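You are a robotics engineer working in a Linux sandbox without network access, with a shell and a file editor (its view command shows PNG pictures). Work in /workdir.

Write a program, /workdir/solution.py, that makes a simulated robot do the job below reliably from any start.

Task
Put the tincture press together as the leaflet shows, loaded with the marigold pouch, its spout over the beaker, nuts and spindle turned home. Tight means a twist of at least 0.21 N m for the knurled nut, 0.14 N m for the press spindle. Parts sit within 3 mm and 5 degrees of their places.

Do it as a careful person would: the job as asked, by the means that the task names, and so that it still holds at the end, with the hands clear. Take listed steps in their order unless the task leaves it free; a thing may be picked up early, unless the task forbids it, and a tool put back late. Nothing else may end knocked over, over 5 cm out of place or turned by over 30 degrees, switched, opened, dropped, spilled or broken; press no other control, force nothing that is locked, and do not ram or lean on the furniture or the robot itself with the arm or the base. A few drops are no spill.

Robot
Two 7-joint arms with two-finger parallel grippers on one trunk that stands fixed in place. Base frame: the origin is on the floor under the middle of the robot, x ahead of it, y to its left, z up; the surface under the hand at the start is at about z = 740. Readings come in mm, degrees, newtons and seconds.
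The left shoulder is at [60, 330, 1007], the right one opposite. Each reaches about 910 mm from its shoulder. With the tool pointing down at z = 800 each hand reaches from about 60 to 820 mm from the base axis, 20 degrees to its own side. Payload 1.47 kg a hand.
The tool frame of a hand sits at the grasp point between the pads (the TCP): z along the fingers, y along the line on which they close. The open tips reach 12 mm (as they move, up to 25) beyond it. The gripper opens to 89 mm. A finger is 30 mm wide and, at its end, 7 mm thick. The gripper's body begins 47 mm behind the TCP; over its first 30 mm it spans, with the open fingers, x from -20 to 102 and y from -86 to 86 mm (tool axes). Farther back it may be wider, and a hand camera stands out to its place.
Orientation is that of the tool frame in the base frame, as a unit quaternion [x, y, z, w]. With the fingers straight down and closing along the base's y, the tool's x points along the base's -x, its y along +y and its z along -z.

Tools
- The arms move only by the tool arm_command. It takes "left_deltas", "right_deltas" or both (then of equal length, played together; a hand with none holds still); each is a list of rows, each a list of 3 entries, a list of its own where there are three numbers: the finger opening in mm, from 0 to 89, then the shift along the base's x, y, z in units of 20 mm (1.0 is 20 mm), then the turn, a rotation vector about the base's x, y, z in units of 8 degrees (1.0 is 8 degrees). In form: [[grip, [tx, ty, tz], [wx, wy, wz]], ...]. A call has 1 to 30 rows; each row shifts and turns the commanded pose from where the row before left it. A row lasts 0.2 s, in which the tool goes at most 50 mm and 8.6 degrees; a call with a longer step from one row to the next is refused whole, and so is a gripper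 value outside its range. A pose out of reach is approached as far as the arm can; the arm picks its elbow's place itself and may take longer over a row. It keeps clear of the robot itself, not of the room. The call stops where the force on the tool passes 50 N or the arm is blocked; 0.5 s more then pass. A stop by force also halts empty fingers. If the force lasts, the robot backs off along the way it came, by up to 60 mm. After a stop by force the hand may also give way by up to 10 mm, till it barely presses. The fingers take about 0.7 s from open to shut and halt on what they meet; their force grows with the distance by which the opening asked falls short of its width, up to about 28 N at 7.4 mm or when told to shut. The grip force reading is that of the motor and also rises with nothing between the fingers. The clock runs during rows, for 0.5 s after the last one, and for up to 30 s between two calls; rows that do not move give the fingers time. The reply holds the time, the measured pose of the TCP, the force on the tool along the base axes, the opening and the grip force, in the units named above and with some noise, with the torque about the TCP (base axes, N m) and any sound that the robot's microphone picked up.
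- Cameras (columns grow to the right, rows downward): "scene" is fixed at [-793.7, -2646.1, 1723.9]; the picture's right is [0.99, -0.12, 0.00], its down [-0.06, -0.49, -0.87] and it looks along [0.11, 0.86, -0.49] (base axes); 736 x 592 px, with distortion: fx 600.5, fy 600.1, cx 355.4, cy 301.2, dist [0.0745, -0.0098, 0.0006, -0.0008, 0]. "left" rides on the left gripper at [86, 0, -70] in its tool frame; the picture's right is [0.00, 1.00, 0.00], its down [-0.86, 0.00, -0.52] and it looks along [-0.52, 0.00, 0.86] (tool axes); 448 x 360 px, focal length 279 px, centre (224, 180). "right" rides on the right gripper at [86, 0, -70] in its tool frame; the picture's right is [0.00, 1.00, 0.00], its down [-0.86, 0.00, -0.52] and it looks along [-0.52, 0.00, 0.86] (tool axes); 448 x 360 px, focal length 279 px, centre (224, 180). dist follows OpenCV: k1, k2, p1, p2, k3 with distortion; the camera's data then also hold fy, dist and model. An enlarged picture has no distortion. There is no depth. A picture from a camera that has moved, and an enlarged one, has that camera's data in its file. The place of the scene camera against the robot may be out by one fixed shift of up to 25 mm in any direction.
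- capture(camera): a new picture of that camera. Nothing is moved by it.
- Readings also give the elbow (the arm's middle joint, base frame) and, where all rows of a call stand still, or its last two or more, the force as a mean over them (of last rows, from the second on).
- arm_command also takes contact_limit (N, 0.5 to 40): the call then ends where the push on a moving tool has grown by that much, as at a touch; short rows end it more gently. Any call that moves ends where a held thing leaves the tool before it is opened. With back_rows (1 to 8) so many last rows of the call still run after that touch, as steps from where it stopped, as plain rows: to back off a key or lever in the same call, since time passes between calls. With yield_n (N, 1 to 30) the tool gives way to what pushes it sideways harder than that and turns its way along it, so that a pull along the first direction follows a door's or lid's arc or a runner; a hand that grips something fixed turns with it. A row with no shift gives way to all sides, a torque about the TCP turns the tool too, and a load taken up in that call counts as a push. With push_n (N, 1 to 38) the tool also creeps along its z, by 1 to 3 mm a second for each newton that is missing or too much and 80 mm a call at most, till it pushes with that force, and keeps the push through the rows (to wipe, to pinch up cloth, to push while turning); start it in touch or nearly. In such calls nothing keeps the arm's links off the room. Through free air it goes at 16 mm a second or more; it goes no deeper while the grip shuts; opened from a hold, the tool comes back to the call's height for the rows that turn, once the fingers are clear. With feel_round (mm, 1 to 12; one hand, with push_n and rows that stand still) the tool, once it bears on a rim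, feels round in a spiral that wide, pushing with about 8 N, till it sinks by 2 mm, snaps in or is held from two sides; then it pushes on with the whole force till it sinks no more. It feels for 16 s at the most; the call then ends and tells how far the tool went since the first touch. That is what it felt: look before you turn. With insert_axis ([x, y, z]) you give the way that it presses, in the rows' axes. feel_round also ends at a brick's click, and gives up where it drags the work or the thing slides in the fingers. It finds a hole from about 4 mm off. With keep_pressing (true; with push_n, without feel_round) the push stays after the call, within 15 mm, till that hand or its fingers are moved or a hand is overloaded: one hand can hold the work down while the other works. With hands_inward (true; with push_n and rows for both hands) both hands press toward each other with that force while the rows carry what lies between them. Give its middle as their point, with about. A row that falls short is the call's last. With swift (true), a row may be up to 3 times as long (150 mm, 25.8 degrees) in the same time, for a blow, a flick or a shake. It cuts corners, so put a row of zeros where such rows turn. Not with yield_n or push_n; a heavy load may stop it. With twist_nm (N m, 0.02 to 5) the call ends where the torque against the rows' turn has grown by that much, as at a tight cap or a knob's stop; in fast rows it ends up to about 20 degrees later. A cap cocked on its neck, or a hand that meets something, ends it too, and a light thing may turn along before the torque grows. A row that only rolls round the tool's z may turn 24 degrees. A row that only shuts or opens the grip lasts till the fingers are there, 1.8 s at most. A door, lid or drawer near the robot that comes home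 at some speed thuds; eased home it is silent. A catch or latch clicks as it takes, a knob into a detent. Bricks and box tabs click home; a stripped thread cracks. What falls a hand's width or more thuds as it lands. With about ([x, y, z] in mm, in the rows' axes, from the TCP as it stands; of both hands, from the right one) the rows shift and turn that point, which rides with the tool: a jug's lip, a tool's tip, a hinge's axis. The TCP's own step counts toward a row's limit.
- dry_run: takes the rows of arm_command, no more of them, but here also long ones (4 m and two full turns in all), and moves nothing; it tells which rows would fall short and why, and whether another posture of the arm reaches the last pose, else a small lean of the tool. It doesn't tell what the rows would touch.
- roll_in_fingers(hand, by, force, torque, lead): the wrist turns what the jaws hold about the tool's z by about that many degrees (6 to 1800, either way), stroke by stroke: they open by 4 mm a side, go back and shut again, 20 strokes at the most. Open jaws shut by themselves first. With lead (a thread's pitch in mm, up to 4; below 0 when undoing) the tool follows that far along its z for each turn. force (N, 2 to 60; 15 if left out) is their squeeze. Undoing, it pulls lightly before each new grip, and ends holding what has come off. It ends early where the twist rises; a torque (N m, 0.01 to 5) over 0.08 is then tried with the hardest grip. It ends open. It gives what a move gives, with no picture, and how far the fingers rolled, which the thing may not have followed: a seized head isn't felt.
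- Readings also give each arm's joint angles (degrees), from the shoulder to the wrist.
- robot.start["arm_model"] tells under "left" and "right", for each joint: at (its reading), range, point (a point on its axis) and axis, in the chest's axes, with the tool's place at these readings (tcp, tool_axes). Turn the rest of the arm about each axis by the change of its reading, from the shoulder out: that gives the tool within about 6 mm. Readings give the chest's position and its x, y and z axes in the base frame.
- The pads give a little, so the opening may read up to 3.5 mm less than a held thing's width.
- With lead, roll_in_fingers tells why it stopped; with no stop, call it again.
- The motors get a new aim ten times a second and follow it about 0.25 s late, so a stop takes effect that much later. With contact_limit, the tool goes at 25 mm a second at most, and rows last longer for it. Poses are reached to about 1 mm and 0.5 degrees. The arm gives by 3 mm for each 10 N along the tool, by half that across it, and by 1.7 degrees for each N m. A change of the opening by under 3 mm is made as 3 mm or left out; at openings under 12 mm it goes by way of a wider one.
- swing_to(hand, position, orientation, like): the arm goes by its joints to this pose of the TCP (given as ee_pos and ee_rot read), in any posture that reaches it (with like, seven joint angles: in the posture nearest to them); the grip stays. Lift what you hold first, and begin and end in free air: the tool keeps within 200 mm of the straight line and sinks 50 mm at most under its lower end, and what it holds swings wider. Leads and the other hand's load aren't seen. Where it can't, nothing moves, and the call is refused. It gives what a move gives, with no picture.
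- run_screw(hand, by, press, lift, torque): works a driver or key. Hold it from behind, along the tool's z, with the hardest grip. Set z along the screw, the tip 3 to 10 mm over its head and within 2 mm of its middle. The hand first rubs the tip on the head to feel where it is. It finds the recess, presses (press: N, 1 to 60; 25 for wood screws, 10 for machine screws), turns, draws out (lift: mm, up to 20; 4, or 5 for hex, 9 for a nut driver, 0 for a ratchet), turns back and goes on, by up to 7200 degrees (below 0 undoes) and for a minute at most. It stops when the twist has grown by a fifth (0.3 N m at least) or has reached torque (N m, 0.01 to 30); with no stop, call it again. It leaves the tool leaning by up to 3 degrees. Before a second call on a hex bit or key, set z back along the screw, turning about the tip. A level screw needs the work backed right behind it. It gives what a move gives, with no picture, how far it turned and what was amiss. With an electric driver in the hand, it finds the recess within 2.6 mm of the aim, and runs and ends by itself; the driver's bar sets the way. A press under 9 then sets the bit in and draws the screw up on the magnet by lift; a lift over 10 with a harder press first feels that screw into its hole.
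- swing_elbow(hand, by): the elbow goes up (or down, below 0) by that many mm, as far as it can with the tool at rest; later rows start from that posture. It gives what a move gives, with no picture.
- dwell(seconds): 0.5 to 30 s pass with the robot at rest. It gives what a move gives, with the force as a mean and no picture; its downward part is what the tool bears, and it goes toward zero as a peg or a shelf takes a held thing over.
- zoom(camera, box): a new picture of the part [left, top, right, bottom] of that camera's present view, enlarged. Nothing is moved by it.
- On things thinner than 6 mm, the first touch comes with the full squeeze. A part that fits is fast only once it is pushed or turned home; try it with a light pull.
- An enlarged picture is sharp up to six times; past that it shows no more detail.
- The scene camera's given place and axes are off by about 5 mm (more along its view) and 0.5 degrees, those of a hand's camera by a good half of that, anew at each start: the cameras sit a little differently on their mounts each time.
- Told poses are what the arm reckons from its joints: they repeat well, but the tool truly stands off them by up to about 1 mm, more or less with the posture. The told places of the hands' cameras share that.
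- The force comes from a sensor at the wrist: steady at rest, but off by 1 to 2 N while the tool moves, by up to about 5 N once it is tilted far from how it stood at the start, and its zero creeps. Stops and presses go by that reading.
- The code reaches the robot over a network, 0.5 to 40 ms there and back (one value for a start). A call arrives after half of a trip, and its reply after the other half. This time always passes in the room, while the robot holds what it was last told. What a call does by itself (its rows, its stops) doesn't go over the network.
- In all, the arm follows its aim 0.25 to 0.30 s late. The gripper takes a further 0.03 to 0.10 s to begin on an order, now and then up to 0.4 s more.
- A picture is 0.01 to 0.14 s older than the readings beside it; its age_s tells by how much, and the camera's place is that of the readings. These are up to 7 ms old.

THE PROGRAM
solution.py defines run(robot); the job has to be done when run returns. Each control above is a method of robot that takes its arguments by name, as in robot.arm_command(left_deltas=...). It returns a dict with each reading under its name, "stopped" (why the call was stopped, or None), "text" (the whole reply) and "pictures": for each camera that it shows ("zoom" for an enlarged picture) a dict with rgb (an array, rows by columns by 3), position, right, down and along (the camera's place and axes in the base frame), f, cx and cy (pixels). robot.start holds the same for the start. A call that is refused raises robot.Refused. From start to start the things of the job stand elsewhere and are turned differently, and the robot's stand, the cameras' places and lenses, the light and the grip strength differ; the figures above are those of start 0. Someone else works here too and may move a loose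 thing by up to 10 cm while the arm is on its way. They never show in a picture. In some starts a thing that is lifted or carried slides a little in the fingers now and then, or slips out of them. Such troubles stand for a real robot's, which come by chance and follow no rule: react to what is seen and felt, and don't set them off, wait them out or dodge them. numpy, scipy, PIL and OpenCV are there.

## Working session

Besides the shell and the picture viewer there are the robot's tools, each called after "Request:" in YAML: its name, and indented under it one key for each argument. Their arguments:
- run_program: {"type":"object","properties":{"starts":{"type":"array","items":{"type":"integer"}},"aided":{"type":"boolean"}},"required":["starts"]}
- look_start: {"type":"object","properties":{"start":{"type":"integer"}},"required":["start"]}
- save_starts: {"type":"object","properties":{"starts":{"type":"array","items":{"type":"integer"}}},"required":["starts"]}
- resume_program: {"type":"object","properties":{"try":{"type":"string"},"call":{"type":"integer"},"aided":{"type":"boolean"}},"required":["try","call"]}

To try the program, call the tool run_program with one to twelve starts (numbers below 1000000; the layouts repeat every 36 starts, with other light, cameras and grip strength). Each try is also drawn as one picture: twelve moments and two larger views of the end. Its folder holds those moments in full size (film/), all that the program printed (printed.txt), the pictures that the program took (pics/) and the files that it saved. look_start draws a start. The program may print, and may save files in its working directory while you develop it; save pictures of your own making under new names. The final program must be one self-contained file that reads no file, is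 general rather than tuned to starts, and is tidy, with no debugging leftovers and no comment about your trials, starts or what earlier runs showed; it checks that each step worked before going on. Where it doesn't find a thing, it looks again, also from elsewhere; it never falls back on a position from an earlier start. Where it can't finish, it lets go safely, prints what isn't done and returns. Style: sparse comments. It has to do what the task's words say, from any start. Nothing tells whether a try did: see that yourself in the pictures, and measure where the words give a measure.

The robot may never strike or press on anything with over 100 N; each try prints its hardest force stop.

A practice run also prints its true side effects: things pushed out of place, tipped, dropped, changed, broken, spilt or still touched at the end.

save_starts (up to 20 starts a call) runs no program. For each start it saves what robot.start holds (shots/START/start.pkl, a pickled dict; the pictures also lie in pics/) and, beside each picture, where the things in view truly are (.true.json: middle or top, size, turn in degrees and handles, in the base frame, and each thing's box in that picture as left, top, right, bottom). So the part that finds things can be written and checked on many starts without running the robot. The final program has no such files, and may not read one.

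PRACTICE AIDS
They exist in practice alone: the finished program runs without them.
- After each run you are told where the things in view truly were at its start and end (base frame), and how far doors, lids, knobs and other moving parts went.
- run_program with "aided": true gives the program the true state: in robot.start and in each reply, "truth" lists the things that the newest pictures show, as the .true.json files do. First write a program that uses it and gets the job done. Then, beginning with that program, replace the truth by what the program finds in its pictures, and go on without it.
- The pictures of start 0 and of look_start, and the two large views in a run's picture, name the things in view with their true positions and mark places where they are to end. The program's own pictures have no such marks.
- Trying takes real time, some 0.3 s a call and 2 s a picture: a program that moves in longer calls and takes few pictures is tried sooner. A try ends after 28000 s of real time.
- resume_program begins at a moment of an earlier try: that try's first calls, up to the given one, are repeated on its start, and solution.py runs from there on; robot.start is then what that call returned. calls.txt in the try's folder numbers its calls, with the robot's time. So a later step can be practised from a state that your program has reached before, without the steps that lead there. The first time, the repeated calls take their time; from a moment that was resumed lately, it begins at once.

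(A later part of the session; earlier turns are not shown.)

```bash
cd /workdir; cat src/e_arm.py src/f_plan.py
```

```text
# ---------------------------------------------------------------- the arms

REACH = 644  # from the shoulder to the wrist


class Arm:
    def __init__(self, robot, hand):
        self.robot, self.hand = robot, hand
        self.side = 1 if hand == "left" else -1
        self.shoulder = np.add(robot.start["chest position"], robot.start["arm_model"][hand]["point"][1])
        self.mount, self.table_tint = np.eye(4), np.zeros(2)
        self.opening, self.load, self.grasp = 89.0, None, None
        self.rest = tool_pose((340, 410 * self.side, 1130), 0, 20)
        self.read(robot.start)
        self.aim = self.tool
        first = robot.start["pictures"][hand]
        self.camera, self.focal = inverse(self.tool) @ told_camera(first), first["f"]
        self.frame = np.array(first["rgb"].shape[1::-1])

    def read(self, reply):
        self.tool = pose(reply[self.hand + "_ee_pos"], Rotation.from_quat(reply[self.hand + "_ee_rot"]).as_rotvec(degrees=True))
        self.force = np.array(reply.get(self.hand + "_mean force", reply[self.hand + "_contact_force"]))
        self.torque = np.array(reply[self.hand + "_wrist_torque"])
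        self.gap, self.joints, self.stopped = reply[self.hand + "_finger_gap"], reply[self.hand + "_joint angles"], reply["stopped"]
        if self.load:
            self.load.place = self.tool @ self.grasp

    def row(self, A, B):
        return [self.opening, ((B - A)[:3, 3] / 20).tolist(), (turn_between(A, B) / 8).tolist()]

    def play(self, poses, **options):
        """Commands these poses one after the other; False if the arm stopped on the way."""
        aims, stride = [self.aim], 3 if options.get("swift") else 1
        for T in poses:
            last = aims[-1]
            shift, turn = (T - last)[:3, 3], turn_between(last, T)
            count = int(max(length(shift) / 48, length(turn) / 8.4) / stride) + 1
            aims += [pose(k / count * shift) @ turned(last, k / count * turn, last[:3, 3]) for k in range(1, count + 1)]
        rows = [self.row(*pair) for pair in itertools.pairwise(aims)]
        for first in range(0, len(rows), 30):
            self.read(self.robot.arm_command(**{self.hand + "_deltas": rows[first:first + 30]}, **options))
            if self.stopped:
                self.aim = self.tool
                if "row's line" in self.stopped:
                    way = unit((aims[-1] - aims[0])[:3, 3])
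                    self.aim = pose(way * (way @ (self.tool - aims[0])[:3, 3])) @ aims[0]
                return False
        self.aim = aims[-1]
        return True

    def can_follow(self, poses):
        poses = [self.aim, *poses[::-1][::1 + len(poses) // 30][::-1]]
        reply = self.robot.dry_run(**{self.hand + "_deltas": [self.row(*pair) for pair in itertools.pairwise(poses)]})
        log("DRY", reply["text"]) if "fall short" in reply["text"] else None  # DEV
        return "fall short" not in reply["text"]

    def move(self, poses):
        """Goes through poses that should be free, and comes to rest."""
        if not self.play([*poses, poses[-1]]) or length((self.tool - self.aim)[:3, 3]) > 4:
            self.aim = self.tool
            raise Trouble(f"the {self.hand} arm was stopped on its way")

    def corrected(self, T):
        """The aim that brings the tool to T, given what it now falls short of its aim."""
        return self.aim @ inverse(self.tool) @ T

    def descend(self, distance, limit, gently=(0, 0)):
        """Goes down till it feels limit newtons, at a creep over so many mm at the start and the end; True at a touch."""
        depths = [0.0]
        while depths[-1] < distance:
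            creep = depths[-1] < gently[0] or depths[-1] >= distance - gently[1]
            depths.append(min(depths[-1] + 1, distance) if creep else min(depths[-1] + 4.5, distance - gently[1]))
        if not self.play([raised(self.aim, -depth) for depth in depths[1:]] or [self.aim], contact_limit=limit):
            if "as much as was asked" not in self.stopped:
                raise Trouble(f"the {self.hand} arm was stopped on its way down")
            return True
        return False

    def grip(self, opening):
        self.opening = float(np.clip(opening, 0, 89))
        self.play([self.aim])

    def holds(self, kind):
        return abs(self.gap - kind.width) < 2.6

    def swing(self, T):
        """Goes to T by the joints, into the plain elbow-up posture."""
        like = [-20, -50, 8, 140, 10, 60, -10]
        orientation = Rotation.from_matrix(T[:3, :3]).as_quat().tolist()
        self.read(self.robot.swing_to(hand=self.hand, position=T[:3, 3].tolist(), orientation=orientation, like=like))
        self.aim = self.tool

    def coordinates(self, T):
        """Position, yaw, tilt and roll, with the yaw counted on from the arm's own bearing as the wrist does."""
        (yaw, tilt, roll), out = tool_angles(T), bearing(T[:3, 3] - self.shoulder)
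        return np.array([*T[:3, 3], out + wrap(yaw - out), tilt, roll])

    def posture(self, tools):
        """For each pose the room left to the joints' limits (about in mm, below 0 out of reach), the wrist and the elbow."""
        tcp, z = tools[:, :3, 3], tools[:, :3, 2]
        out = unit((tcp - 247 * z - self.shoulder) * (1, 1, 0))
        forearm = out
        for _ in range(4):
            bend = unit(forearm - z * (forearm * z).sum(1)[:, None])
            bend *= np.sign((bend * np.cross(np.cross(out, UP), z)).sum(1))[:, None]
            wrist = tcp - 247 * z - 76 * bend
            far = length(wrist - self.shoulder)
            line = (wrist - self.shoulder) / far[:, None]
            under = unit(line * line[:, 2:] - UP)
            corner = np.arccos(np.clip((far ** 2 + 351.2 ** 2 - 297.7 ** 2) / (2 * 351.2 * far), -1, 1))[:, None]
            forearm = np.cos(corner + 0.222) * line + np.sin(corner + 0.222) * under
        elbow = wrist - 351.2 * (np.cos(corner) * line + np.sin(corner) * under)
        pitch = np.degrees(np.arctan2((forearm * bend).sum(1), (forearm * z).sum(1)))
        roll = np.degrees(np.arccos(np.clip((bend * tools[:, :3, 0]).sum(1), -1, 1)))
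        room = np.min([REACH - far, far - 205, 3 * (pitch - 16), 3 * (160 - roll)], 0)
        return room, wrist, elbow

    def within_reach(self, tools):
        """The poses, drawn in toward the shoulder where they are too far out."""
        for _ in range(4):
            out = self.posture(tools)[1] - self.shoulder
            tools = pose(-unit(out * (1, 1, 0)) * np.maximum(length(out) - REACH + 5, 0)[:, None]) @ tools
        return tools

    def capture(self):
        return Picture(self.robot.capture(camera=self.hand)["pictures"][self.hand], self)

    def zoom(self, box):
        return Picture(self.robot.zoom(camera=self.hand, box=[float(v) for v in box])["pictures"]["zoom"], self)

    def close_up(self, points):
        """An enlarged picture that holds these points."""
        local = apply(inverse(self.tool @ self.camera @ self.mount), points)
        pixels = self.frame / 2 + self.focal * local[:, :2] / np.maximum(local[:, 2:], 20)
        low, high = np.clip([pixels.min(0), pixels.max(0)], 0, self.frame)
        size = self.frame * np.clip(((high - low + 10) / self.frame).max(), 1 / 6, 1)
        corner = np.clip((low + high - size) / 2, 0, self.frame - size)
        return self.zoom([*corner, *(corner + size)]) if size[0] < self.frame[0] else self.capture()

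    def overview(self):
        """The whole view at twice the size, pieced together from four enlarged quarters brought to one exposure."""
        whole = self.capture()
        width, height = self.frame // 2
        corners = [(u, v) for v in (0, height) for u in (0, width)]
        quarters = [self.zoom([u, v, u + width, v + height]).rgb for u, v in corners]
        gains = [whole.rgb[v:v + height, u:u + width].mean() / rgb.mean() for (u, v), rgb in zip(corners, quarters)]
        quarters = [(rgb * gain / max(gains)).astype(np.uint8) for rgb, gain in zip(quarters, gains)]
        whole.rgb = np.vstack([np.hstack(quarters[:2]), np.hstack(quarters[2:])])
        whole.f, whole.centre = 2 * whole.f, 2 * whole.centre + 0.5
        return whole


# ---------------------------------------------------------------- room to move

def gaps(balls, prisms, give=0.0):
    """The distance from each ball (x, y, z, radius) to each upright prism, whose top is taken lower by give."""
    x, y, yaw, half_x, half_y, radius, bore, top = prisms.T.astype(np.float32)
    balls = balls.astype(np.float32)[..., None]
    dx, dy = balls[..., 0, :] - x, balls[..., 1, :] - y
    cos, sin = np.cos(np.radians(yaw)), np.sin(np.radians(yaw))
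    across = np.hypot(np.maximum(abs(dx * cos + dy * sin) - half_x, 0), np.maximum(abs(dy * cos - dx * sin) - half_y, 0))
    across = np.maximum(np.maximum(across - radius, bore - across), 0)
    return np.hypot(across, np.maximum(balls[..., 2, :] - top + give, 0)) - balls[..., 3, :]


def block(x0, x1, y0, y1, top):
    return [(x0 + x1) / 2, (y0 + y1) / 2, 0, abs(x1 - x0) / 2, abs(y1 - y0) / 2, 0, 0, top]


def clearance(arm, tools, balls, prisms, give=0.0):
    """For each pose and each prism near by, the least distance from the balls that the tool carries and from the forearm."""
    _, wrist, elbow = arm.posture(tools)
    links = wrist[:, None] + np.array([0, 0.25, 0.5])[:, None] * (elbow - wrist)[:, None]
    centres = np.concatenate([apply(tools, balls[:, :3]), links], 1)
    radii = np.broadcast_to(np.append(balls[:, 3], [60, 55, 55])[:, None], (*centres.shape[:2], 1))
    balls = np.concatenate([centres, radii], -1)
    near = gaps(balls[:, ::5].reshape(-1, 4), prisms).min(0) < 120
    near[0] = True
    return np.vstack([gaps(batch, prisms[near], give).min(1) for batch in np.array_split(balls, 1 + len(tools) // 40)])


def route(arm, goal, prisms):
    """Poses that lead up, across and down to the goal, as low as the prisms allow."""
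    balls = gripper_balls(max(arm.gap, arm.opening))
    if arm.load:
        underside = apply(arm.grasp, arm.load.shape.underside())
        balls = np.vstack([balls, np.column_stack([underside, np.zeros(len(underside))])])
    start, end = arm.coordinates(arm.aim), arm.coordinates(goal)
    for height in np.arange(min(start[2], end[2]), 1220, 20):
        corners = np.array([start, start, end, end])
        corners[1:3, 2] = np.maximum(corners[1:3, 2], height)
        legs = [np.linspace(a, b, 1 + int(np.ceil(max(length((b - a)[:3]) / 44, length((b - a)[3:]) / 7.8))))
                for a, b in itertools.pairwise(corners)]
        path, across = np.vstack(legs), np.repeat([False, True, False], [len(leg) for leg in legs])
        tools = arm.within_reach(tool_pose(path[:, :3], *path[:, 3:].T))
        drawn_in = length(tools[:, :3, 3] - path[:, :3]) > 3
        free = clearance(arm, tools, balls, prisms).min(1)
        aloft = apply(tools[across], balls[:, :3])[..., 2].min() > TABLE + 80
        if aloft and free[across].min() > 18 and (free[drawn_in] > 8).all() and arm.posture(tools)[0].min() > -3:
            return list(tools[np.append(length(np.diff(path, axis=0)) > 0.01, True)])
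    raise Trouble(f"the {arm.hand} arm has no free way")


# ---------------------------------------------------------------- choosing a hold

@functools.cache
def holds_of(kind):
    """The poses of the tool, in a part's frame, in which it may hold the part, and a cost for each."""
    tilts = (-10, -5, 0, 5, 10, 15) if kind is PAN else (-20, -10, 0, 5, 10, 15, 20, 25, 30, 36, 42)
    holds, costs = [], []
    for tilt in tilts:
        # The part's axis crosses the pads near their lower corner, and that corner stays at the kind's height.
        inset = np.clip(4 / np.tan(np.radians(max(abs(tilt), 1))), 6, 15) * (1 if tilt >= 0 else -1)
        hold = tool_pose((-inset, 0, kind.low), 0, tilt) @ pose((15 * np.sign(inset), 0, -finger_reach(kind.width)))
        if kind is PAN:
            ways = [(spin(angle) @ pose((50.8, 0, 0)) @ spin(turn), abs(tilt))
                    for angle in (0, 25, 50, 130, 150, -150, -130, -50, -25) for turn in (90, -90)]
        elif kind is BAR:
            ways = [(pose((0, along, 0)) @ spin(90), abs(along) / 3) for along in (0, -25, 25)]
        else:
            ways = [(np.eye(4), 0)]
        holds += [way @ hold for way, _ in ways]
        costs += [cost + (tilt / 10) ** 2 * (2 if tilt < 0 else 1) for _, cost in ways]
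    return np.array(holds), np.array(costs)


def likenesses(kind):
    """The turns that leave a part of this kind as it was."""
    return spin(np.arange(0, 360, kind.period or 10))


def opening_for(kind):
    return kind.width + 16


def strain(arm, tools, gap, prisms, rise):
    """What each of these poses costs for being near things or near the end of the reach, also when raised by rise."""
    flat = tools.reshape(-1, 4, 4)
    room = np.minimum(arm.posture(flat)[0], arm.posture(raised(flat, rise))[0])
    turn = wrap(yaw_of(flat) - bearing(flat[:, :3, 3] - arm.shoulder))
    able = (room > 6) & (np.abs(turn) < 150) & (arm.side * flat[:, 1, 3] > -260)
    cost = np.full(len(flat), np.inf)
    if able.any():
        free = np.maximum(clearance(arm, flat[able], gripper_balls(gap), prisms, 4), 0.1)
        cramped = np.where(free.min(1) > 3.5, (300 / free ** 2).sum(1), np.inf)
        cost[able] = cramped + 150 / (room[able] + 5) + (turn[able] / 80) ** 2
    return cost.reshape(tools.shape[:-2])


class Station:
    """A place where a part is taken or left, with the strain of each arm, hold and turn of the part there."""

    def __init__(self, arms, kind, place, prisms, gap, rise):
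        self.places = place @ likenesses(kind)
        tools = self.places @ holds_of(kind)[0][:, None]
        self.costs = np.array([strain(arm, tools, gap, prisms, rise) for arm in arms])


Carry = collections.namedtuple("Carry", "cost arm hold source target")


def best_carry(arms, kind, source, target):
    """The cheapest way to bring a part from one station to another."""
    holds, costs = holds_of(kind)
    total = source.costs.min(2) + target.costs.min(2) + costs
    best = np.unravel_index(total.argmin(), total.shape)
    return Carry(total[best], arms[best[0]], holds[best[1]], *(end.places[end.costs[best].argmin()] for end in (source, target)))


def best_stroke(arms, part, prisms):
    """The arm, the starting pose and the clockwise sweep with which a threaded part is turned best."""
    holds, costs = holds_of(part.kind)
    tools = pose(part.at) @ spin(np.arange(360, 0, -10)) @ holds[:, None]
    first = worst = np.array([strain(arm, tools, part.kind.width + 10, prisms, 35) for arm in arms]) + costs[:, None]
    totals = []
    for steps in range(1, 22):
        worst = np.maximum(worst, np.roll(first, -steps, 2))
        totals.append(worst + 400 / steps)
    steps, arm, *start = np.unravel_index(np.argmin(totals), np.shape(totals))
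    if np.isinf(np.min(totals)):
        raise Trouble(f"no arm can turn the {part.kind.name}")
    return arms[arm], tools[tuple(start)], 10 * (steps + 1)
```

```bash
cd /workdir; cat src/g_bench.py src/h_job.py
```

```text
# ---------------------------------------------------------------- the bench

class Bench:
    """What is known of the things on the table, and how the arms get about among them."""

    def __init__(self, robot):
        self.robot = robot
        self.arms = [Arm(robot, hand) for hand in ("left", "right")]
        self.press, self.loose = [], []
        self.fixtures = np.array([block(-100, 110, -280, 280, 1080)])
        self.free_table = np.zeros((0, 4))
        self.surveys = 0

    def parts(self, but=None):
        return [part for part in self.press + self.loose if part is not but]

    def prisms(self, but=None):
        return np.vstack([self.fixtures, *(part.shape.prisms(part.place) for part in self.parts(but))])

    def missing(self):
        wanted = collections.Counter(step.kind for step in LEAFLET)
        wanted.subtract(part.kind for part in self.parts() + [arm.load for arm in self.arms if arm.load])
        return list(wanted.elements())

    def travel(self, arm, goal):
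        path = route(arm, goal, self.prisms())
        if not arm.can_follow(path):
            arm.move(route(arm, tool_pose((*arm.aim[:2, 3], 1130), *tool_angles(arm.aim)), self.prisms()))
            arm.swing(arm.rest)
            path = route(arm, goal, self.prisms())
            if not arm.can_follow(path):
                raise Trouble(f"the {arm.hand} arm can't get there")
        arm.move(path)

    def park(self, arm):
        if length((arm.aim - arm.rest)[:3, 3]) > 5:
            self.travel(arm, arm.rest)
        if abs(arm.joints[2]) > 25:
            arm.swing(arm.rest)

    def go(self, arm, goal, afresh=False):
        """Brings one hand to the goal with the other out of the way; afresh, it first undoes a twisted posture."""
        for other in self.arms:
            if other is not arm or (afresh and abs(arm.joints[2]) > 25):
                self.park(other)
        self.travel(arm, goal)

    def overviews(self):
        """Pictures of the whole table, from somewhat different places each time."""
        shift = 45 * heading(120 * self.surveys) * (self.surveys > 0)
        self.surveys += 1
        pictures = []
        for arm in self.arms:
            for x, y in ((410, 130), (690, 130), (690, 390), (410, 390)):
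                self.go(arm, tool_pose(shift + (x, y * arm.side, 1130), 0, 31))
                pictures.append(arm.overview())
            arm.table_tint = table_tint(pictures[-4:])
        return pictures

    def finger_views(self, arm):
        views = []
        for gap, boxes in ((15, [(114, 183, 334, 360)]), (45, [(114, 183, 334, 360)]), (89, [(0, 206, 192, 360), (256, 206, 448, 360)])):
            arm.grip(gap)
            views += [arm.zoom(box) for box in boxes]
        return views

    def press_views(self, arm):
        """Close pictures of the base and its rods from above, with the hand turned two ways."""
        base, views = self.press[0], []
        out = bearing(base.at - arm.shoulder)
        for yaw in (out - 60, out + 60):
            self.go(arm, tool_pose(base.at + 380 * UP - 38 * heading(yaw) - 20 * heading(out), yaw, 31))
            views.append(arm.close_up(apply(base.place, grid((-120, 56), (-104, 104), [14]))))
            views += [arm.close_up(apply(rod.place, grid((-12, 12), (-12, 12), (170, 212)))) for rod in self.press[1:]]
        return views

    def get_ready(self):
        """Calibrates the hand cameras, finds the press and its parts, and maps what else is in the way."""
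        fingers = {}
        for arm in self.arms:
            arm.move([raised(arm.aim, max(0, 1100 - arm.aim[2, 3]))])
            arm.swing(arm.rest)
        for arm in self.arms:
            arm.move([tool_pose((410, 390 * arm.side, 1130), 0, 31)])
            fingers[arm] = self.finger_views(arm)
            calibrate(arm, fingers[arm])
        while not self.press:
            if self.surveys == 3:
                raise Trouble("the press base was not found")
            pictures = self.overviews()
            self.press = take_stock([BASE], pictures, [])
        self.press += [Part(ROD, self.press[0].place @ pose((*at, 0))) for at in RODS]
        for arm in self.arms[::-1]:
            views = self.press_views(arm)
            search(self.press, views, [], flat_changes(6, 1, span(3, 1)), 1.0)
            agree = calibrate(arm, fingers[arm], self.press, views)
            log("calibrated", arm.hand, agree, vec(arm.mount), self.press[0].at, yaw_of(self.press[0].place))  # DEV
        self.survey(pictures)
        self.map_room(pictures)

    def survey(self, pictures=None):
        self.loose = []
        for _ in range(3):
            self.loose += take_stock(self.missing(), pictures or self.overviews(), self.parts())
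            if not self.missing():
                return
            pictures = None

    def map_room(self, pictures):
        """Adds the rack, the things behind the press and the side walls to the fixtures, and notes where the table is."""
        racks = [part.kind.rack.prisms(pose(part.at)) for part in self.loose if part.kind.rack]
        self.fixtures = np.vstack([self.fixtures, *racks])
        cells = plane(NEAR_CORNER, FAR_CORNER, TABLE, 5)
        bare = bare_table(cells, pictures)
        room = 5 * ndimage.distance_transform_edt(ndimage.binary_fill_holes(bare))
        self.free_table = np.dstack([cells, room])[::8, ::8].reshape(-1, 4)
        strange = ~bare & (cells[..., 0] > self.press[0].at[0] + 60)
        strange[strange] = gaps(np.column_stack([cells[strange], np.zeros(strange.sum())]), self.prisms()).min(1) > 15
        strange = ndimage.binary_opening(strange, np.ones((5, 5)))
        xs = np.where(strange, cells[..., 0], FAR_CORNER[0]).min(0)
        fronts, ys = np.minimum.reduceat(xs, np.arange(0, len(xs), 6)), cells[0, ::6, 1]
        # A long straight front is the leaflet's, which leans back; anything else may rise sheer.
        runs = np.cumsum(np.abs(np.diff(fronts, prepend=0)) > 12)
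        leans = np.bincount(runs)[runs] > 8
        blocks = [block(front + back, front + 300, y - 5, y + 30, TABLE + height)
                  for front, y, leaning in zip(fronts, ys, leans)
                  for back, height in (((0, 50), (25, 120), (60, 200), (100, 290)) if leaning else ((0, 150), (60, 290)))]
        for side in (1, -1):
            y = side * max(540, *(side * part.at[1] + 160 for part in self.parts()))
            blocks.append(block(300, 1200, y, y + side * 100, 1000))
        self.fixtures = np.vstack([self.fixtures, blocks])


# ---------------------------------------------------------------- the job

HOVER = 65


class Job(Bench):
    def onto(self, step):
        return next(part for part in self.press if part.kind is step.onto)

    def seat(self, step):
        return self.onto(step).place @ pose(step.seat)

    def rise(self, step):
        """How far above its seat a part is brought in."""
        return max(step.depth + 25, TABLE + ROD_TOP + 20 - self.seat(step)[2, 3])

    def plan(self, step):
        """The part to take and how to carry it to its seat, or to a place from which it can be carried there."""
        kind, options = step.kind, []
        for part in [part for part in self.loose if part.kind is kind]:
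            prisms = self.prisms(but=part)
            source = Station(self.arms, kind, part.place, prisms, opening_for(kind), kind.lift)
            target = Station(self.arms, kind, self.seat(step), prisms, kind.width + 9, self.rise(step))
            options.append((best_carry(self.arms, kind, source, target), part, source, target))
        if not options:
            self.survey()
            raise Trouble(f"no {kind.name} was found")
        carry, part, source, target = min(options, key=lambda option: option[0].cost)
        direct, cheapest = True, carry.cost
        if cheapest > 120 and not kind.rack:
            for between in self.free_stations(part):
                first, second = best_carry(self.arms, kind, source, between), best_carry(self.arms, kind, between, target)
                if first.cost + second.cost + 40 < cheapest:
                    carry, direct, cheapest = first, False, first.cost + second.cost + 40
        log("PLAN", kind.name, "direct" if direct else "RELAY", cheapest, carry.arm.hand, tool_angles(carry.source @ carry.hold), tool_angles(carry.target @ carry.hold), carry.source[:3, 3], carry.target[:3, 3])  # DEV
        if np.isinf(cheapest):
            raise Trouble(f"no arm can bring the {kind.name} to its place")
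        return part, carry, direct

    def free_stations(self, part):
        """Places on the bare table where the part could stand."""
        kind, prisms, underside = part.kind, self.prisms(but=part), part.shape.underside()
        spots = self.free_table[self.free_table[:, 3] > length(underside[:, :2]).max() + 15, :3]
        places = pose(spots[np.argsort(length(spots - (part.at + self.press[0].at) / 2 + (100, 0, 0)))])[:, None] @ spin(np.arange(0, kind.period or 1, 45))
        balls = (np.column_stack([apply(place, underside), np.zeros(len(underside))]) for place in places.reshape(-1, 4, 4))
        free = (place for place, points in zip(places.reshape(-1, 4, 4), balls) if gaps(points, prisms).min() > 25)
        return [Station(self.arms, kind, place, prisms, opening_for(kind), kind.lift) for place in itertools.islice(free, 0, 240, 3)]

    def take(self, arm, part, hold):
        """Grips the part and lifts it; False if it stands so far off that the hold should be chosen anew."""
        kind, others, planned = part.kind, self.parts(but=part), part.place
        self.go(arm, raised(part.place @ hold, HOVER), afresh=True)
        arm.grip(opening_for(kind))
        pictures = [arm.close_up(part.outline(12))]
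        score = locate(part, pictures, others, 9)
        log("hover", kind.name, score, part.at - planned[:3, 3], off(self, part)); keep(pictures[0], "hover", part)  # DEV
        if score < 0.3:
            raise Lost(f"the {kind.name} is not where it was")
        if length(part.at - planned[:3, 3]) > 7:
            return False
        arm.move([arm.corrected(raised(part.place @ hold, 45))])
        if arm.descend(45, 3.5, (0, 3)):
            raise Lost(f"something is in the way at the {kind.name}")
        pictures.append(arm.close_up(part.outline(5)))
        before = part.place
        score = locate(part, pictures[1:], others, 3)
        log("low", score, part.at - before[:3, 3], off(self, part)); keep(pictures[1], "low", part)  # DEV
        if score < 0.25:
            raise Lost(f"the {kind.name} is not where it was")
        part.place = before
        refine([part], pictures, others, (1, 1, 1, 0, 0, bool(kind.period)), (1.5, 1, 0.6, 0.5))
        arm.grip(kind.width - 8)
        grasp = inverse(hold)
        grasp[::2, 3] = apply(inverse(arm.tool), part.at)[::2]
        log("grip", arm.gap, arm.force, "joint", part.at - before[:3, 3], "grasp", (grasp - inverse(hold))[:3, 3], "y", apply(inverse(arm.tool), part.at)[1] - grasp[1, 3])  # DEV
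        if not arm.holds(kind):
            arm.grip(opening_for(kind))
            raise Lost(f"the fingers missed the {kind.name}")
        self.loose.remove(part)
        arm.load, arm.grasp = part, grasp
        arm.move([raised(arm.aim, kind.lift)])
        return True

    def let_go(self, arm):
        part, arm.load = arm.load, None
        arm.grip(part.kind.width + (15 if part.kind is PAN else 9))
        return part

    def set_down(self, arm, place):
        self.go(arm, raised(place @ inverse(arm.grasp), 45))
        self.check_load(arm)
        arm.move([arm.corrected(raised(place @ inverse(arm.grasp), 20))])
        arm.descend(26, 3, (0, 12))
        part = self.let_go(arm)
        part.place = pose((*part.at[:2], TABLE), yaw_of(part.place) * UP)
        self.loose.append(part)
        arm.move([raised(arm.aim, 45)])

    def check_load(self, arm, pictures=()):
        """Measures how the load sits in the fingers."""
        part = arm.load
        pictures = [*pictures, arm.close_up(part.outline(6))]
        before = arm.grasp  # DEV
        frame = pose(apply(arm.tool, (0, 0, finger_reach(arm.gap) - 8))) @ spin(yaw_of(arm.tool))
        refine([part], pictures, [], (1, 0.3, 1, 0.4, 1, 0.7 * bool(part.kind.period)), frame=frame)
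        score = rating([part], pictures, [])
        arm.grasp = inverse(arm.tool) @ part.place
        log("load", score, vec(inverse(frame) @ part.place @ inverse(arm.tool @ before) @ frame), off(self, part)); keep(pictures[-1], "load", part)  # DEV

    def look_at_seat(self, arm, step):
        """Close pictures of where the part goes in."""
        entry = raised(self.seat(step), step.depth)
        marks, radius = (RODS, 16) if step.kind in (PAN, BAR) else ([(0, 0)], max(step.kind.radius + 6, 20))
        return [arm.close_up(apply(entry, grid((x - radius, x + radius), (y - radius, y + radius), (-20, 30)))) for x, y in marks]

    def mount(self, arm, step, turn):
        """Carries the load to the press and leaves it on its seat, turned by so much."""
        def over_seat(height):
            return raised(self.seat(step) @ spin(turn), height) @ inverse(arm.grasp)

        high = over_seat(self.rise(step))
        self.go(arm, pose(-50 * heading(yaw_of(high))) @ high)
        pictures = [arm.capture(), *self.look_at_seat(arm, step)]
        before = self.press[0].place  # DEV
        search(self.press, pictures, self.loose, flat_changes(6, 1), 0.8)
        refine(self.press, pictures, self.loose, (2, 2, 0, 0, 0, 1))
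        log("look1", rating(self.press, pictures, self.loose), vec(inverse(before) @ self.press[0].place)); [keep(p, "look1", self.press) for p in pictures]  # DEV
        self.go(arm, over_seat(step.depth + 25))
        near = self.look_at_seat(arm, step)
        self.check_load(arm, near)
        before = self.press[0].place  # DEV
        refine(self.press, pictures + near, self.loose, (1, 1, 1, 0, 0, 0.5), (1.2, 0.7, 0.5, 0.5))
        log("look2", rating(self.press, near, self.loose), vec(inverse(before) @ self.press[0].place), self.seat(step)[:3, 3]); [keep(p, "look2", self.press + [arm.load]) for p in near]  # DEV
        for height in (16, 9, 4):
            arm.move([arm.corrected(over_seat(step.depth + height))])
            log("  stage", height, vec(inverse(raised(self.seat(step) @ spin(turn), step.depth + height)) @ arm.load.place))  # DEV
        self.insert(arm, step)

    def insert(self, arm, step):
        """Lowers the load to its seat; it gives way where it rubs, and feels round where it stands on a rim."""
        def height():
            return arm.load.at[2] - self.seat(step)[2, 3]

        taps = iter([radius * heading(angle) for radius, count in ((1, 6), (2, 9)) for angle in np.arange(0, 360, 360 / count)])
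        free, centre, limit = arm.force, arm.aim[:3, 3], 3.0
        for _ in range(40):
            touched = arm.descend(height() + 3, limit, (max(height() - step.depth + 4, 2), 7))
            log("  down", touched, height(), arm.force - free, arm.torque, (arm.load.at - self.seat(step)[:3, 3])[:2])  # DEV
            if height() < min(2.5, step.depth / 2):
                return
            arm.move([raised(arm.aim, -0.8), raised(arm.aim, -0.8)])
            push = arm.force - free
            log("  stall", height(), push, arm.torque)  # DEV
            if height() > step.depth - 2 and push[2] > 2 * length(push[:2]) + 0.5:
                tap = next(taps, None)
                if tap is None:
                    break
                arm.move([raised(arm.aim, 3.5)])
                arm.move([pose((centre + tap - arm.aim[:3, 3]) * (1, 1, 0)) @ arm.aim])
            else:
                arm.move([pose(np.clip(0.25 * push, -1, 1) * (1, 1, 0) + max(0.2 * push[2], 0) * UP) @ arm.aim])
                limit = min(limit + 1, 8)
        raise Trouble(f"the {step.kind.name} did not go down to its seat")

    def leave(self, arm, step):
        """Opens, rises and checks that the part sits where it should."""
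        part = self.let_go(arm)
        home = raised(self.seat(step), -step.sink * (not step.pitch))
        part.place = home @ spin(yaw_of(part.place) - yaw_of(home))
        self.press.append(part)
        arm.move(list(arm.within_reach(np.array([raised(arm.aim, height) for height in (30, HOVER)]))))
        pictures = [arm.close_up(part.outline(8))]
        before = part.place  # DEV
        refine([part], pictures, self.parts(), (0.5, 0.5, 0.5, 0, 0, bool(part.kind.period)), (1.5, 1, 0.6, 0.5))
        log("LEFT", part.kind.name, rating([part], pictures, self.parts()), vec(inverse(before) @ part.place), off(self, part)); keep(pictures[0], "left", part)  # DEV
        return part

    def screw(self, part, step):
        """Turns the part clockwise, stroke by stroke, till it is tight."""
        kind, home = part.kind, self.seat(step)[2, 3] - step.sink
        others = self.prisms(but=part)
        arm, start, sweep = best_stroke(self.arms, Part(kind, pose((*part.at[:2], home))), others)
        hold = pose((*-part.at[:2], -home)) @ start
        pivot = part.at.copy()
        log("SCREW", arm.hand, tool_angles(start), sweep, pivot)  # DEV
        arm.opening = kind.width + 10
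        self.go(arm, raised(pose(pivot) @ hold, 35), afresh=True)
        if arm.descend(35, 4):
            raise Trouble(f"the fingers can't get round the {kind.name}")
        to_go = step.sink / step.pitch * 360
        for _ in range(60):
            free_force, free_torque = arm.force, arm.torque
            arm.grip(kind.width - 8)
            if not arm.holds(kind):
                raise Trouble(f"the fingers missed the {kind.name}")
            angle, slack, feeling = 0.0, np.zeros(3), 0
            while angle < sweep - 1:
                push = arm.force - free_force
                twist = (arm.torque - free_torque + np.cross(arm.tool[:3, 3] - pivot, push) / 1000)[2]
                log("  turn", to_go, angle, wrap(yaw_of(start) - yaw_of(arm.tool)), push, twist, pivot, arm.tool[2, 3], bool(arm.stopped))  # DEV
                if feeling and twist > 1.4 * step.tight:
                    arm.grip(kind.width + 10)
                    part.place = pose((*pivot[:2], home), yaw_of(part.place) * UP)
                    arm.move([raised(arm.aim, 35)])
                    return
                ahead, across = heading(yaw_of(arm.aim)), heading(yaw_of(arm.aim) + 90)
                if not feeling:
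                    pivot += 0.08 * (push @ across) * across
                    slack += apply(spin(angle), 0.08 * (push @ ahead) * ahead)
                rate = 1.5 if feeling else 8 if to_go > 330 else 3
                angles = np.arange(angle, min(angle + (1.5 if feeling else 72), sweep) + 0.1, rate)[1:]
                if not len(angles):
                    break
                heights = home + np.maximum(to_go - (angles - angle), 0) * step.pitch / 360
                poses = [pose((*pivot[:2], z), -a * UP) @ pose(slack) @ hold for a, z in zip(angles, heights)]
                if feeling:
                    arm.play(poses * 3)
                    feeling -= twist < 0.1
                elif not arm.play(poses, twist_nm=0.1):
                    feeling = 6
                reached = angle + wrap(yaw_of(start) - angle - yaw_of(arm.aim))
                to_go, angle = to_go - (reached - angle), reached
            arm.grip(kind.width + 10)
            z = home + max(to_go, 0) * step.pitch / 360
            arm.move([pose((*pivot[:2], z), -a * UP) @ hold for a in np.linspace(angle, 0, 2 + int(angle / 8.3))[1:]])
            if to_go < -1500:
                break
        raise Trouble(f"the {kind.name} does not get tight")

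    def find_head(self):
        """Measures how the square on top of the spindle is turned."""
        spindle = next(part for part in self.press if part.kind is SPINDLE)
        head, arm, pictures = Part(HEAD, raised(spindle.place, 99)), min(self.arms, key=lambda arm: arm.aim[2, 3]), []
        out = bearing(head.at - arm.shoulder)
        for yaw in (out - 70, out + 70):
            self.go(arm, tool_pose(head.at + 75 * UP - 25 * heading(yaw), yaw, 15))
            pictures.append(arm.close_up(head.outline(12)))
        refine([spindle], pictures, self.parts(), (1, 1, 1, 0, 0, 0))
        head.place = raised(spindle.place, 99)
        face(head, pictures, 0.4)
        refine([head], pictures, self.parts(), (0.3, 0.3, 0.3, 0, 0, 3), (0.8, 0.5, 0.4))
        log("HEAD", rating([head], pictures, self.parts()), yaw_of(head.place), off(self, spindle)); [keep(p, "head", [spindle, head]) for p in pictures]  # DEV
        self.press.append(head)

    def do(self, step):
        if step.onto is HEAD:
            self.find_head()
        for _ in range(6):
            part, carry, direct = self.plan(step)
            part.place = carry.source
            if not self.take(carry.arm, part, carry.hold):
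                continue
            if not direct:
                self.set_down(carry.arm, carry.target)
                continue
            self.mount(carry.arm, step, yaw_of(carry.target) - yaw_of(self.seat(step)))
            part = self.leave(carry.arm, step)
            if step.pitch:
                self.screw(part, step)
            return
        raise Trouble(f"the {step.kind.name} could not be taken")
```

```bash
cd /workdir; cat dev/hook.py dev/go.py dev/build.sh dev/view.py
```

```text
# ---- development hooks
import pickle as _pk, time as _tm
_LOG = open('log.txt', 'w'); _T0 = _tm.time(); _CLOCK = [0.0]; _N = [0]
np.set_printoptions(suppress=True, precision=2, linewidth=200)
def log(*a):
    print(f'[{_N[0]} {_CLOCK[0]:.0f}s rt{_tm.time() - _T0:.0f}]', *[round(float(x), 2) if isinstance(x, (float, np.floating)) else x for x in a], file=_LOG, flush=True)
class Spy:
    def __init__(s, robot): s.robot = robot; s.start = robot.start; s.Refused = robot.Refused; s.truth = robot.start.get('truth'); s.last = robot.start
    def __getattr__(s, name):
        def call(**kw):
            r = getattr(s.robot, name)(**kw); _N[0] += 1
            if 'clock' in r: _CLOCK[0] = r['clock']
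            if r.get('truth'): s.truth = r['truth']
            if 'left_elbow' in r: s.last = r
            if 'out of reach' in r['text']: log('REACH', [l for l in r['text'].split('\n') if 'out of reach' in l])
            if r.get('stopped') and 'as much as was asked' not in r['stopped']: log('STOP', r['stopped'][:110])
            for l in r['text'].split('\n'):
                if 'sound' in l or 'heard' in l or 'microphone' in l: log('SOUND', l)
            return r
        return call
_K = [0]
def keep(p, tag, extra=None):
    _K[0] += 1
    if isinstance(extra, Part): extra = [extra]
    if isinstance(extra, list): extra = [(q.kind.name, q.place) for q in extra]
    _pk.dump(dict(png=cv2.imencode('.png', p.rgb)[1], f=p.f, centre=p.centre, told=p.told, tool=p.tool, gap=p.gap0, hand=p.arm.hand,
                  mount=p.arm.mount, camera=p.arm.camera, extra=extra, tint=p.arm.table_tint, load=p.load and (p.load.kind.name, p.grasp)), open(f'k{_K[0]:03d}_{_N[0]}_{tag}.pkl', 'wb'))
_pinit = Picture.__init__
def _pi(s, data, arm): _pinit(s, data, arm); s.gap0 = arm.gap
Picture.__init__ = _pi
def vec(T): return np.r_[T[:3, 3], Rotation.from_matrix(T[:3, :3]).as_rotvec(degrees=True)]
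def off(job, part):
    L = [t for t in job.robot.truth or [] if part.kind.name in t['name']]
    if not L: return ''
    t = min(L, key=lambda t: length(np.array(t['centre'][:2]) - part.at[:2]))
    at = np.array([*t['centre'][:2], t['foot_top_z'][0]]); yaw = t['yaw'] + 90 * (part.kind in (PAN, BAR))
    if part.kind is PAN: at = at + 10.3 * heading(yaw)
    return f"ERR {(part.at - at).round(1)} yaw {wrap(yaw_of(part.place) - yaw, part.kind.period) if part.kind.period else yaw:.1f} tilt {t['tilt']}/{lean_of(part.place):.1f} true {at.round(1)}"
def save_state(job, tag):
    S = dict(press=[(p.kind.name, p.place) for p in job.press], loose=[(p.kind.name, p.place) for p in job.loose], fixtures=job.fixtures, free_table=job.free_table, surveys=job.surveys,
             arms=[dict(mount=a.mount, table_tint=a.table_tint, camera=a.camera, focal=a.focal, frame=a.frame, aim=a.aim, opening=a.opening, shoulder=a.shoulder, grasp=a.grasp, load=a.load and a.load.kind.name) for a in job.arms])
    _pk.dump(S, open(f'state_{tag}_{_N[0]}.pkl', 'wb'))
KINDS = {k.name: k for k in (BASE, ROD, HEAD, *(s.kind for s in LEAFLET))}
def load_state(job, f):
    S = _pk.load(open(f, 'rb'))
    job.press, job.loose = ([Part(KINDS[n], T) for n, T in S[k]] for k in ('press', 'loose'))
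    job.fixtures, job.free_table, job.surveys = S['fixtures'], S['free_table'], S['surveys']
    for a, d in zip(job.arms, S['arms']):
        a.__dict__.update(d)
        if a.load: a.load = Part(KINDS[a.load], a.tool @ a.grasp)
import traceback
def run(robot):
    job = Job(Spy(robot))
    try:
        job.get_ready()
        for k, step in enumerate(LEAFLET[:STEPS]):
            save_state(job, k)
            for attempt in range(3):
                try:
                    job.do(step); break
                except Lost as e:
                    log('LOST', e)
                    for arm in job.arms:
                        if arm.aim[2, 3] < 900: arm.move([raised(arm.aim, 45)])
                    job.survey()
        save_state(job, STEPS)
        for arm in job.arms: job.park(arm)
    except Exception:
        log('FAIL', traceback.format_exc())
    log('done')
STEPS = 10
#!/bin/bash
# build.sh FILE...: sources + hooks + given dev files; build.sh final: tidy program
cd /workdir
if [ "$1" = final ]; then cat src/*.py | grep -v '# DEV$' > solution.py
else cat src/*.py dev/hook.py "$@" > solution.py; fi
python -m py_compile solution.py && wc -l solution.py
from lib import *
KINDS = {k.name: k for k in (BASE, ROD, HEAD, *(s.kind for s in LEAFLET))}
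def getk(f,arm=None):
    p=kept(f,arm); d=pickle.load(open(f,'rb'))
    p.parts=[Part(KINDS[n],T) for n,T in (p.extra or [])]
    if d.get('load'):
        n,g=d['load']; same=[q for q in p.parts if q.kind.name==n and length(q.at-(p.tool@g)[:3,3])<15]
        p.load,p.grasp=(same[0] if same else Part(KINDS[n],p.tool@g)),g
    return p
if __name__=='__main__':
    ims=[]
    for k in sys.argv[3:]:
        for f in sorted(glob.glob(f'/workdir/runs/{sys.argv[1]}/k{k}*.pkl')):
            p=getk(f); up=float(sys.argv[2])
            im=overlay(p,p.edges_of(p.parts)[0],up=up) if p.parts else p.rgb.copy()
            cv2.putText(im,f.split('/')[-1][:-4],(4,14),0,.5,(255,255,0),1); ims.append(im)
    tile(ims,'/tmp/a.png')
```

View /workdir/start0/pics/000_left.png

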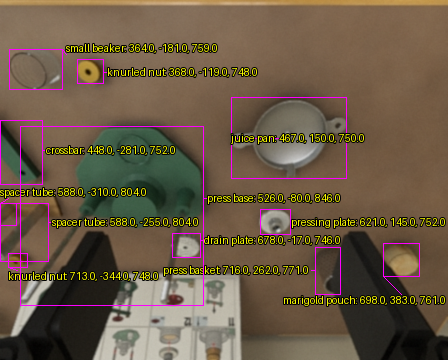

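```bash
cd /workdir; cat dev/lib.py dev/t5.py dev/t2.py dev/data.py; ls runs | tail -30; ls runs/026*
```

```text
import glob,pickle,sys
sys.path.insert(0,'/workdir/dev')
for _f in sorted(glob.glob('/workdir/src/*.py')): exec(compile(open(_f).read(),_f,'exec'))
from rect import tile
def log(*a): pass
np.set_printoptions(suppress=True,precision=2,linewidth=170)
def loadpic(f,mount=None):
    d=pickle.load(open(f,'rb')); T=np.eye(4); T[:3,:3]=Rotation.from_quat(d['ee_rot']).as_matrix(); T[:3,3]=d['ee_pos']
    return Picture(d,T,d['gap'],mount)
def overlay(pic,pts,col=(0,255,255),up=2,im=None,gamma=0.7):
    if im is None: im=cv2.resize((255*(pic.rgb/255.)**gamma).astype(np.uint8),None,fx=up,fy=up,interpolation=cv2.INTER_CUBIC)
    for u,v in pic.project(pts): cv2.circle(im,(int(((u+.5)*up-.5)*8),int(((v+.5)*up-.5)*8)),8,col,-1,cv2.LINE_AA,3)
    return im
def loadmosaic(f,mount=None):
    d=pickle.load(open(f,'rb')); T=np.eye(4); T[:3,:3]=Rotation.from_quat(d['ee_rot']).as_matrix(); T[:3,3]=d['ee_pos']
    d['rgb']=np.vstack([np.hstack([cv2.imdecode(t['rgb'],1) for t in r]) for r in d['tiles']])
    return Picture(d,T,d['gap'],mount)
class FakeArm:
    def __init__(s,hand='left'): s.hand=hand; s.mount=np.eye(4); s.table_tint=np.zeros(2); s.tool=np.eye(4); s.gap=89; s.load=s.grasp=None
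def kept(f,arm=None):
    d=pickle.load(open(f,'rb'))
    if arm is None: arm=FakeArm(d['hand']); arm.mount=d['mount']; arm.table_tint=d['tint']
    arm.camera=inverse(d['tool'])@d['told']; arm.gap=d['gap']; t=d['told']
    p=Picture(dict(rgb=cv2.imdecode(d['png'],1),f=d['f'],cx=d['centre'][0]+.5,cy=d['centre'][1]+.5,right=t[:3,0],down=t[:3,1],along=t[:3,2],position=t[:3,3]),arm)
    p.gap0=d['gap']; p.extra=d.get('extra'); return p
from t2 import *
import types
log=lambda *a:None
def fake_robot(s):
    st=pickle.load(open(f'/workdir/shots/{s}/start.pkl','rb')); return types.SimpleNamespace(start=st)
if __name__=='__main__':
  for s in range(int(sys.argv[1]),int(sys.argv[2])):
    r=fake_robot(s); arms=[Arm(r,h) for h in('left','right')]; parts=truth_parts(s); base=[p for p in parts if p.kind is BASE][0]; parts+=rods_of(base)
    ax=base.at; fix=[block(-100,110,-280,280,1080),block(ax[0]+8,ax[0]+52,ax[1]-150,ax[1]-325,748),block(ax[0]+5,ax[0]+55,ax[1]-275,ax[1]-325,776)]
    line=f'{s:2d} {ax[:2]} '; t0=time.process_time()
    for st in LEAFLET:
        k=st.kind; onto=[p for p in parts if p.kind is st.onto][0]; seat=onto.place@pose(st.seat); best=None
        for part in [p for p in parts if p.kind is k and not p.seated]:
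            prisms=np.vstack([fix]+[p.shape.prisms(p.place) for p in parts if p is not part])
            a=Station(arms,k,part.place,prisms,opening_for(k),k.lift); b=Station(arms,k,seat,prisms,k.width+9,base.at[2]+ROD_TOP+20-seat[2,3] if k not in(SPINDLE,WHEEL) else st.depth+25,60*bool(st.pitch))
            c=best_carry(k,a,b)
            if best is None or c[0]<best[0][0]: best=c,part,a.costs.min(),b.costs.min()
        if best is None: line+='none '; continue
        c,part,ma,mb=best; line+=f"{k.name.split()[-1][:4]} {'LR'[c[1]]}{tool_angles(c[2])[1]:.0f}:{c[0]:.0f}"+(f'!!({ma:.0f},{mb:.0f})' if c[0]>70 else '')+' '
        part.place=raised(c[4],-st.sink); part.seated=True
    print(line,f'{time.process_time()-t0:.0f}s',flush=True)
from data2 import *
RUNS=RUNS+RUNS2
M=pickle.load(open('/workdir/dev/m24.pkl','rb'))
def prep(run,fingers_only=True):
    s=int(run.split('start')[-1]); D=load(run)
    for h in D:
        a=D[h]['arm']
        if fingers_only: calibrate(a,D[h]['F'])
        else: a.mount=M[s,h][0]
        pts=plane((480,-300),(700,300),TABLE,8).reshape(-1,3)
        vals=[chroma(sample(p.rgb,p.project(pts[p.shows(pts)]))) for p in D[h]['S'] if p.shows(pts).any()]
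        a.table_tint=np.median(np.vstack(vals),0)
    return s,D
if __name__=='__main__':
  for run in RUNS[int(sys.argv[1]):int(sys.argv[2])]:
    s,D=prep(run); pics=D['left']['S']+D['right']['S']; truth=truth_parts(s); found=[]; t0=time.process_time(); line=f'{s}: '
    for kind in STOCK:
        part,score=spot(kind,pics,found,(180,-620),(980,640),TABLE+kind.stand)
        if part is None: line+=f'{kind.name[-5:]} NONE '; continue
        second=spot(kind,pics,found+[part]+[t for t in truth if t.kind is kind],(180,-620),(980,640),TABLE+kind.stand)[1] if len(sys.argv)>3 else 0
        found.append(part); c=[t for t in truth if t.kind is kind]
        t=min(c,key=lambda t:length(t.at-part.at)) if c else None
        line+=f'{kind.name[-5:]} {score:.2f}({second:.2f})/'+(f'{length(t.at-part.at):.1f}' if t else '?')+(f'/{wrap(yaw_of(t.place)-yaw_of(part.place),kind.period):.0f}' if t and kind.period else '')+' '
    print(line,f'cpu {time.process_time()-t0:.1f}',flush=True)
from lib import *
from lay import layout
import time
RUNS=sorted(glob.glob('/workdir/runs/024_start*'),key=lambda r:int(r.split('start')[-1]))
STOCK=(BASE,*(st.kind for st in LEAFLET))
NAME={'small beaker':'beaker'}
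def truth_parts(s):
    out=[]; L=layout(s%36); K={k.name:k for k in STOCK}
    for t in L:
        k=K.get(NAME.get(t['name'],t['name']))
        if not k or k is BASE: continue
        at=np.array([*t['centre'][:2],t['foot_top_z'][0]]); yaw=t['yaw']
        if k is PAN: yaw+=90; at=at+10.3*heading(yaw)
        if k is BAR: yaw+=90
        out.append(Part(k,pose(at,yaw*UP)))
        if k is SPINDLE: out.append(Part(BASE,pose((at[0]-30,at[1]+300,740))))
    return out
def rods_of(base): return [Part(ROD,base.place@pose((*at,0))) for at in RODS]
def load(run):
    D={}
    for h in('left','right'):
        a=FakeArm(h); D[h]=dict(arm=a,F=[kept(f,a) for f in sorted(glob.glob(f'{run}/{h}_f*.pkl'))],S=[kept(f,a) for f in sorted(glob.glob(f'{run}/{h}_s*.pkl'))],V=[kept(f,a) for f in sorted(glob.glob(f'{run}/{h}_v*.pkl'))])
    return D
def vec(T): return np.r_[T[:3,3],Rotation.from_matrix(T[:3,:3]).as_rotvec(degrees=True)]
020_start4
021_start0
021_start1
021_start2
021_start3
021_start4
021_start5
022_start7
023_start7
024_start11
024_start12
024_start17
024_start20
024_start23
024_start24
024_start26
024_start31
024_start32
024_start33
024_start34
024_start8
025_start37
025_start39
025_start41
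025_start45
025_start49
025_start50
026_start0
026_start4
027_start0
runs/026_start0:
calls.txt
film
film.png
k001_108_hover.pkl
k002_111_low.pkl
k003_117_look1.pkl
k004_117_look1.pkl
k005_121_load.pkl
k006_121_look2.pkl
k007_128_left.pkl
k008_134_hover.pkl
k009_137_low.pkl
k010_145_look1.pkl
k011_145_look1.pkl
k012_145_look1.pkl
k013_150_load.pkl
k014_150_look2.pkl
k015_150_look2.pkl
log.txt
pics
printed.txt
solution.py
state_0_102.pkl
state_1_128.pkl

runs/026_start4:
calls.txt
film
film.png
k001_109_hover.pkl
k002_112_low.pkl
k003_118_look1.pkl
k004_118_look1.pkl
k005_122_load.pkl
k006_122_look2.pkl
k007_150_left.pkl
k008_156_hover.pkl
k009_159_low.pkl
k010_166_look1.pkl
k011_166_look1.pkl
k012_166_look1.pkl
k013_171_load.pkl
k014_171_look2.pkl
k015_171_look2.pkl
k016_204_left.pkl
k017_210_hover.pkl
k018_213_low.pkl
k019_219_look1.pkl
k020_219_look1.pkl
k021_223_load.pkl
k022_223_look2.pkl
k023_233_left.pkl
k024_239_hover.pkl
k025_242_low.pkl
k026_248_look1.pkl
k027_248_look1.pkl
k028_252_load.pkl
k029_252_look2.pkl
k030_259_left.pkl
k031_265_hover.pkl
k032_268_low.pkl
k033_274_look1.pkl
k034_274_look1.pkl
k035_278_load.pkl
k036_278_look2.pkl
k037_285_left.pkl
k038_291_hover.pkl
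k039_294_low.pkl
k040_300_look1.pkl
k041_300_look1.pkl
k042_304_load.pkl
k043_304_look2.pkl
k044_392_left.pkl
k045_398_hover.pkl
k046_401_low.pkl
k047_407_look1.pkl
k048_407_look1.pkl
k049_411_load.pkl
k050_411_look2.pkl
k051_422_left.pkl
k052_429_hover.pkl
k053_432_low.pkl
k054_438_look1.pkl
k055_438_look1.pkl
k056_442_load.pkl
k057_442_look2.pkl
k058_450_left.pkl
k059_456_hover.pkl
k060_459_low.pkl
k061_466_look1.pkl
k062_466_look1.pkl
k063_466_look1.pkl
k064_471_load.pkl
k065_471_look2.pkl
k066_471_look2.pkl
k067_496_left.pkl
k068_502_hover.pkl
k069_505_low.pkl
k070_511_look1.pkl
k071_511_look1.pkl
k072_515_load.pkl
k073_515_look2.pkl
k074_525_left.pkl
log.txt
pics
printed.txt
solution.py
state_0_103.pkl
state_1_150.pkl
state_2_204.pkl
state_3_233.pkl
state_4_259.pkl
state_5_285.pkl
state_6_392.pkl
state_7_422.pkl
state_8_450.pkl
state_9_496.pkl
```

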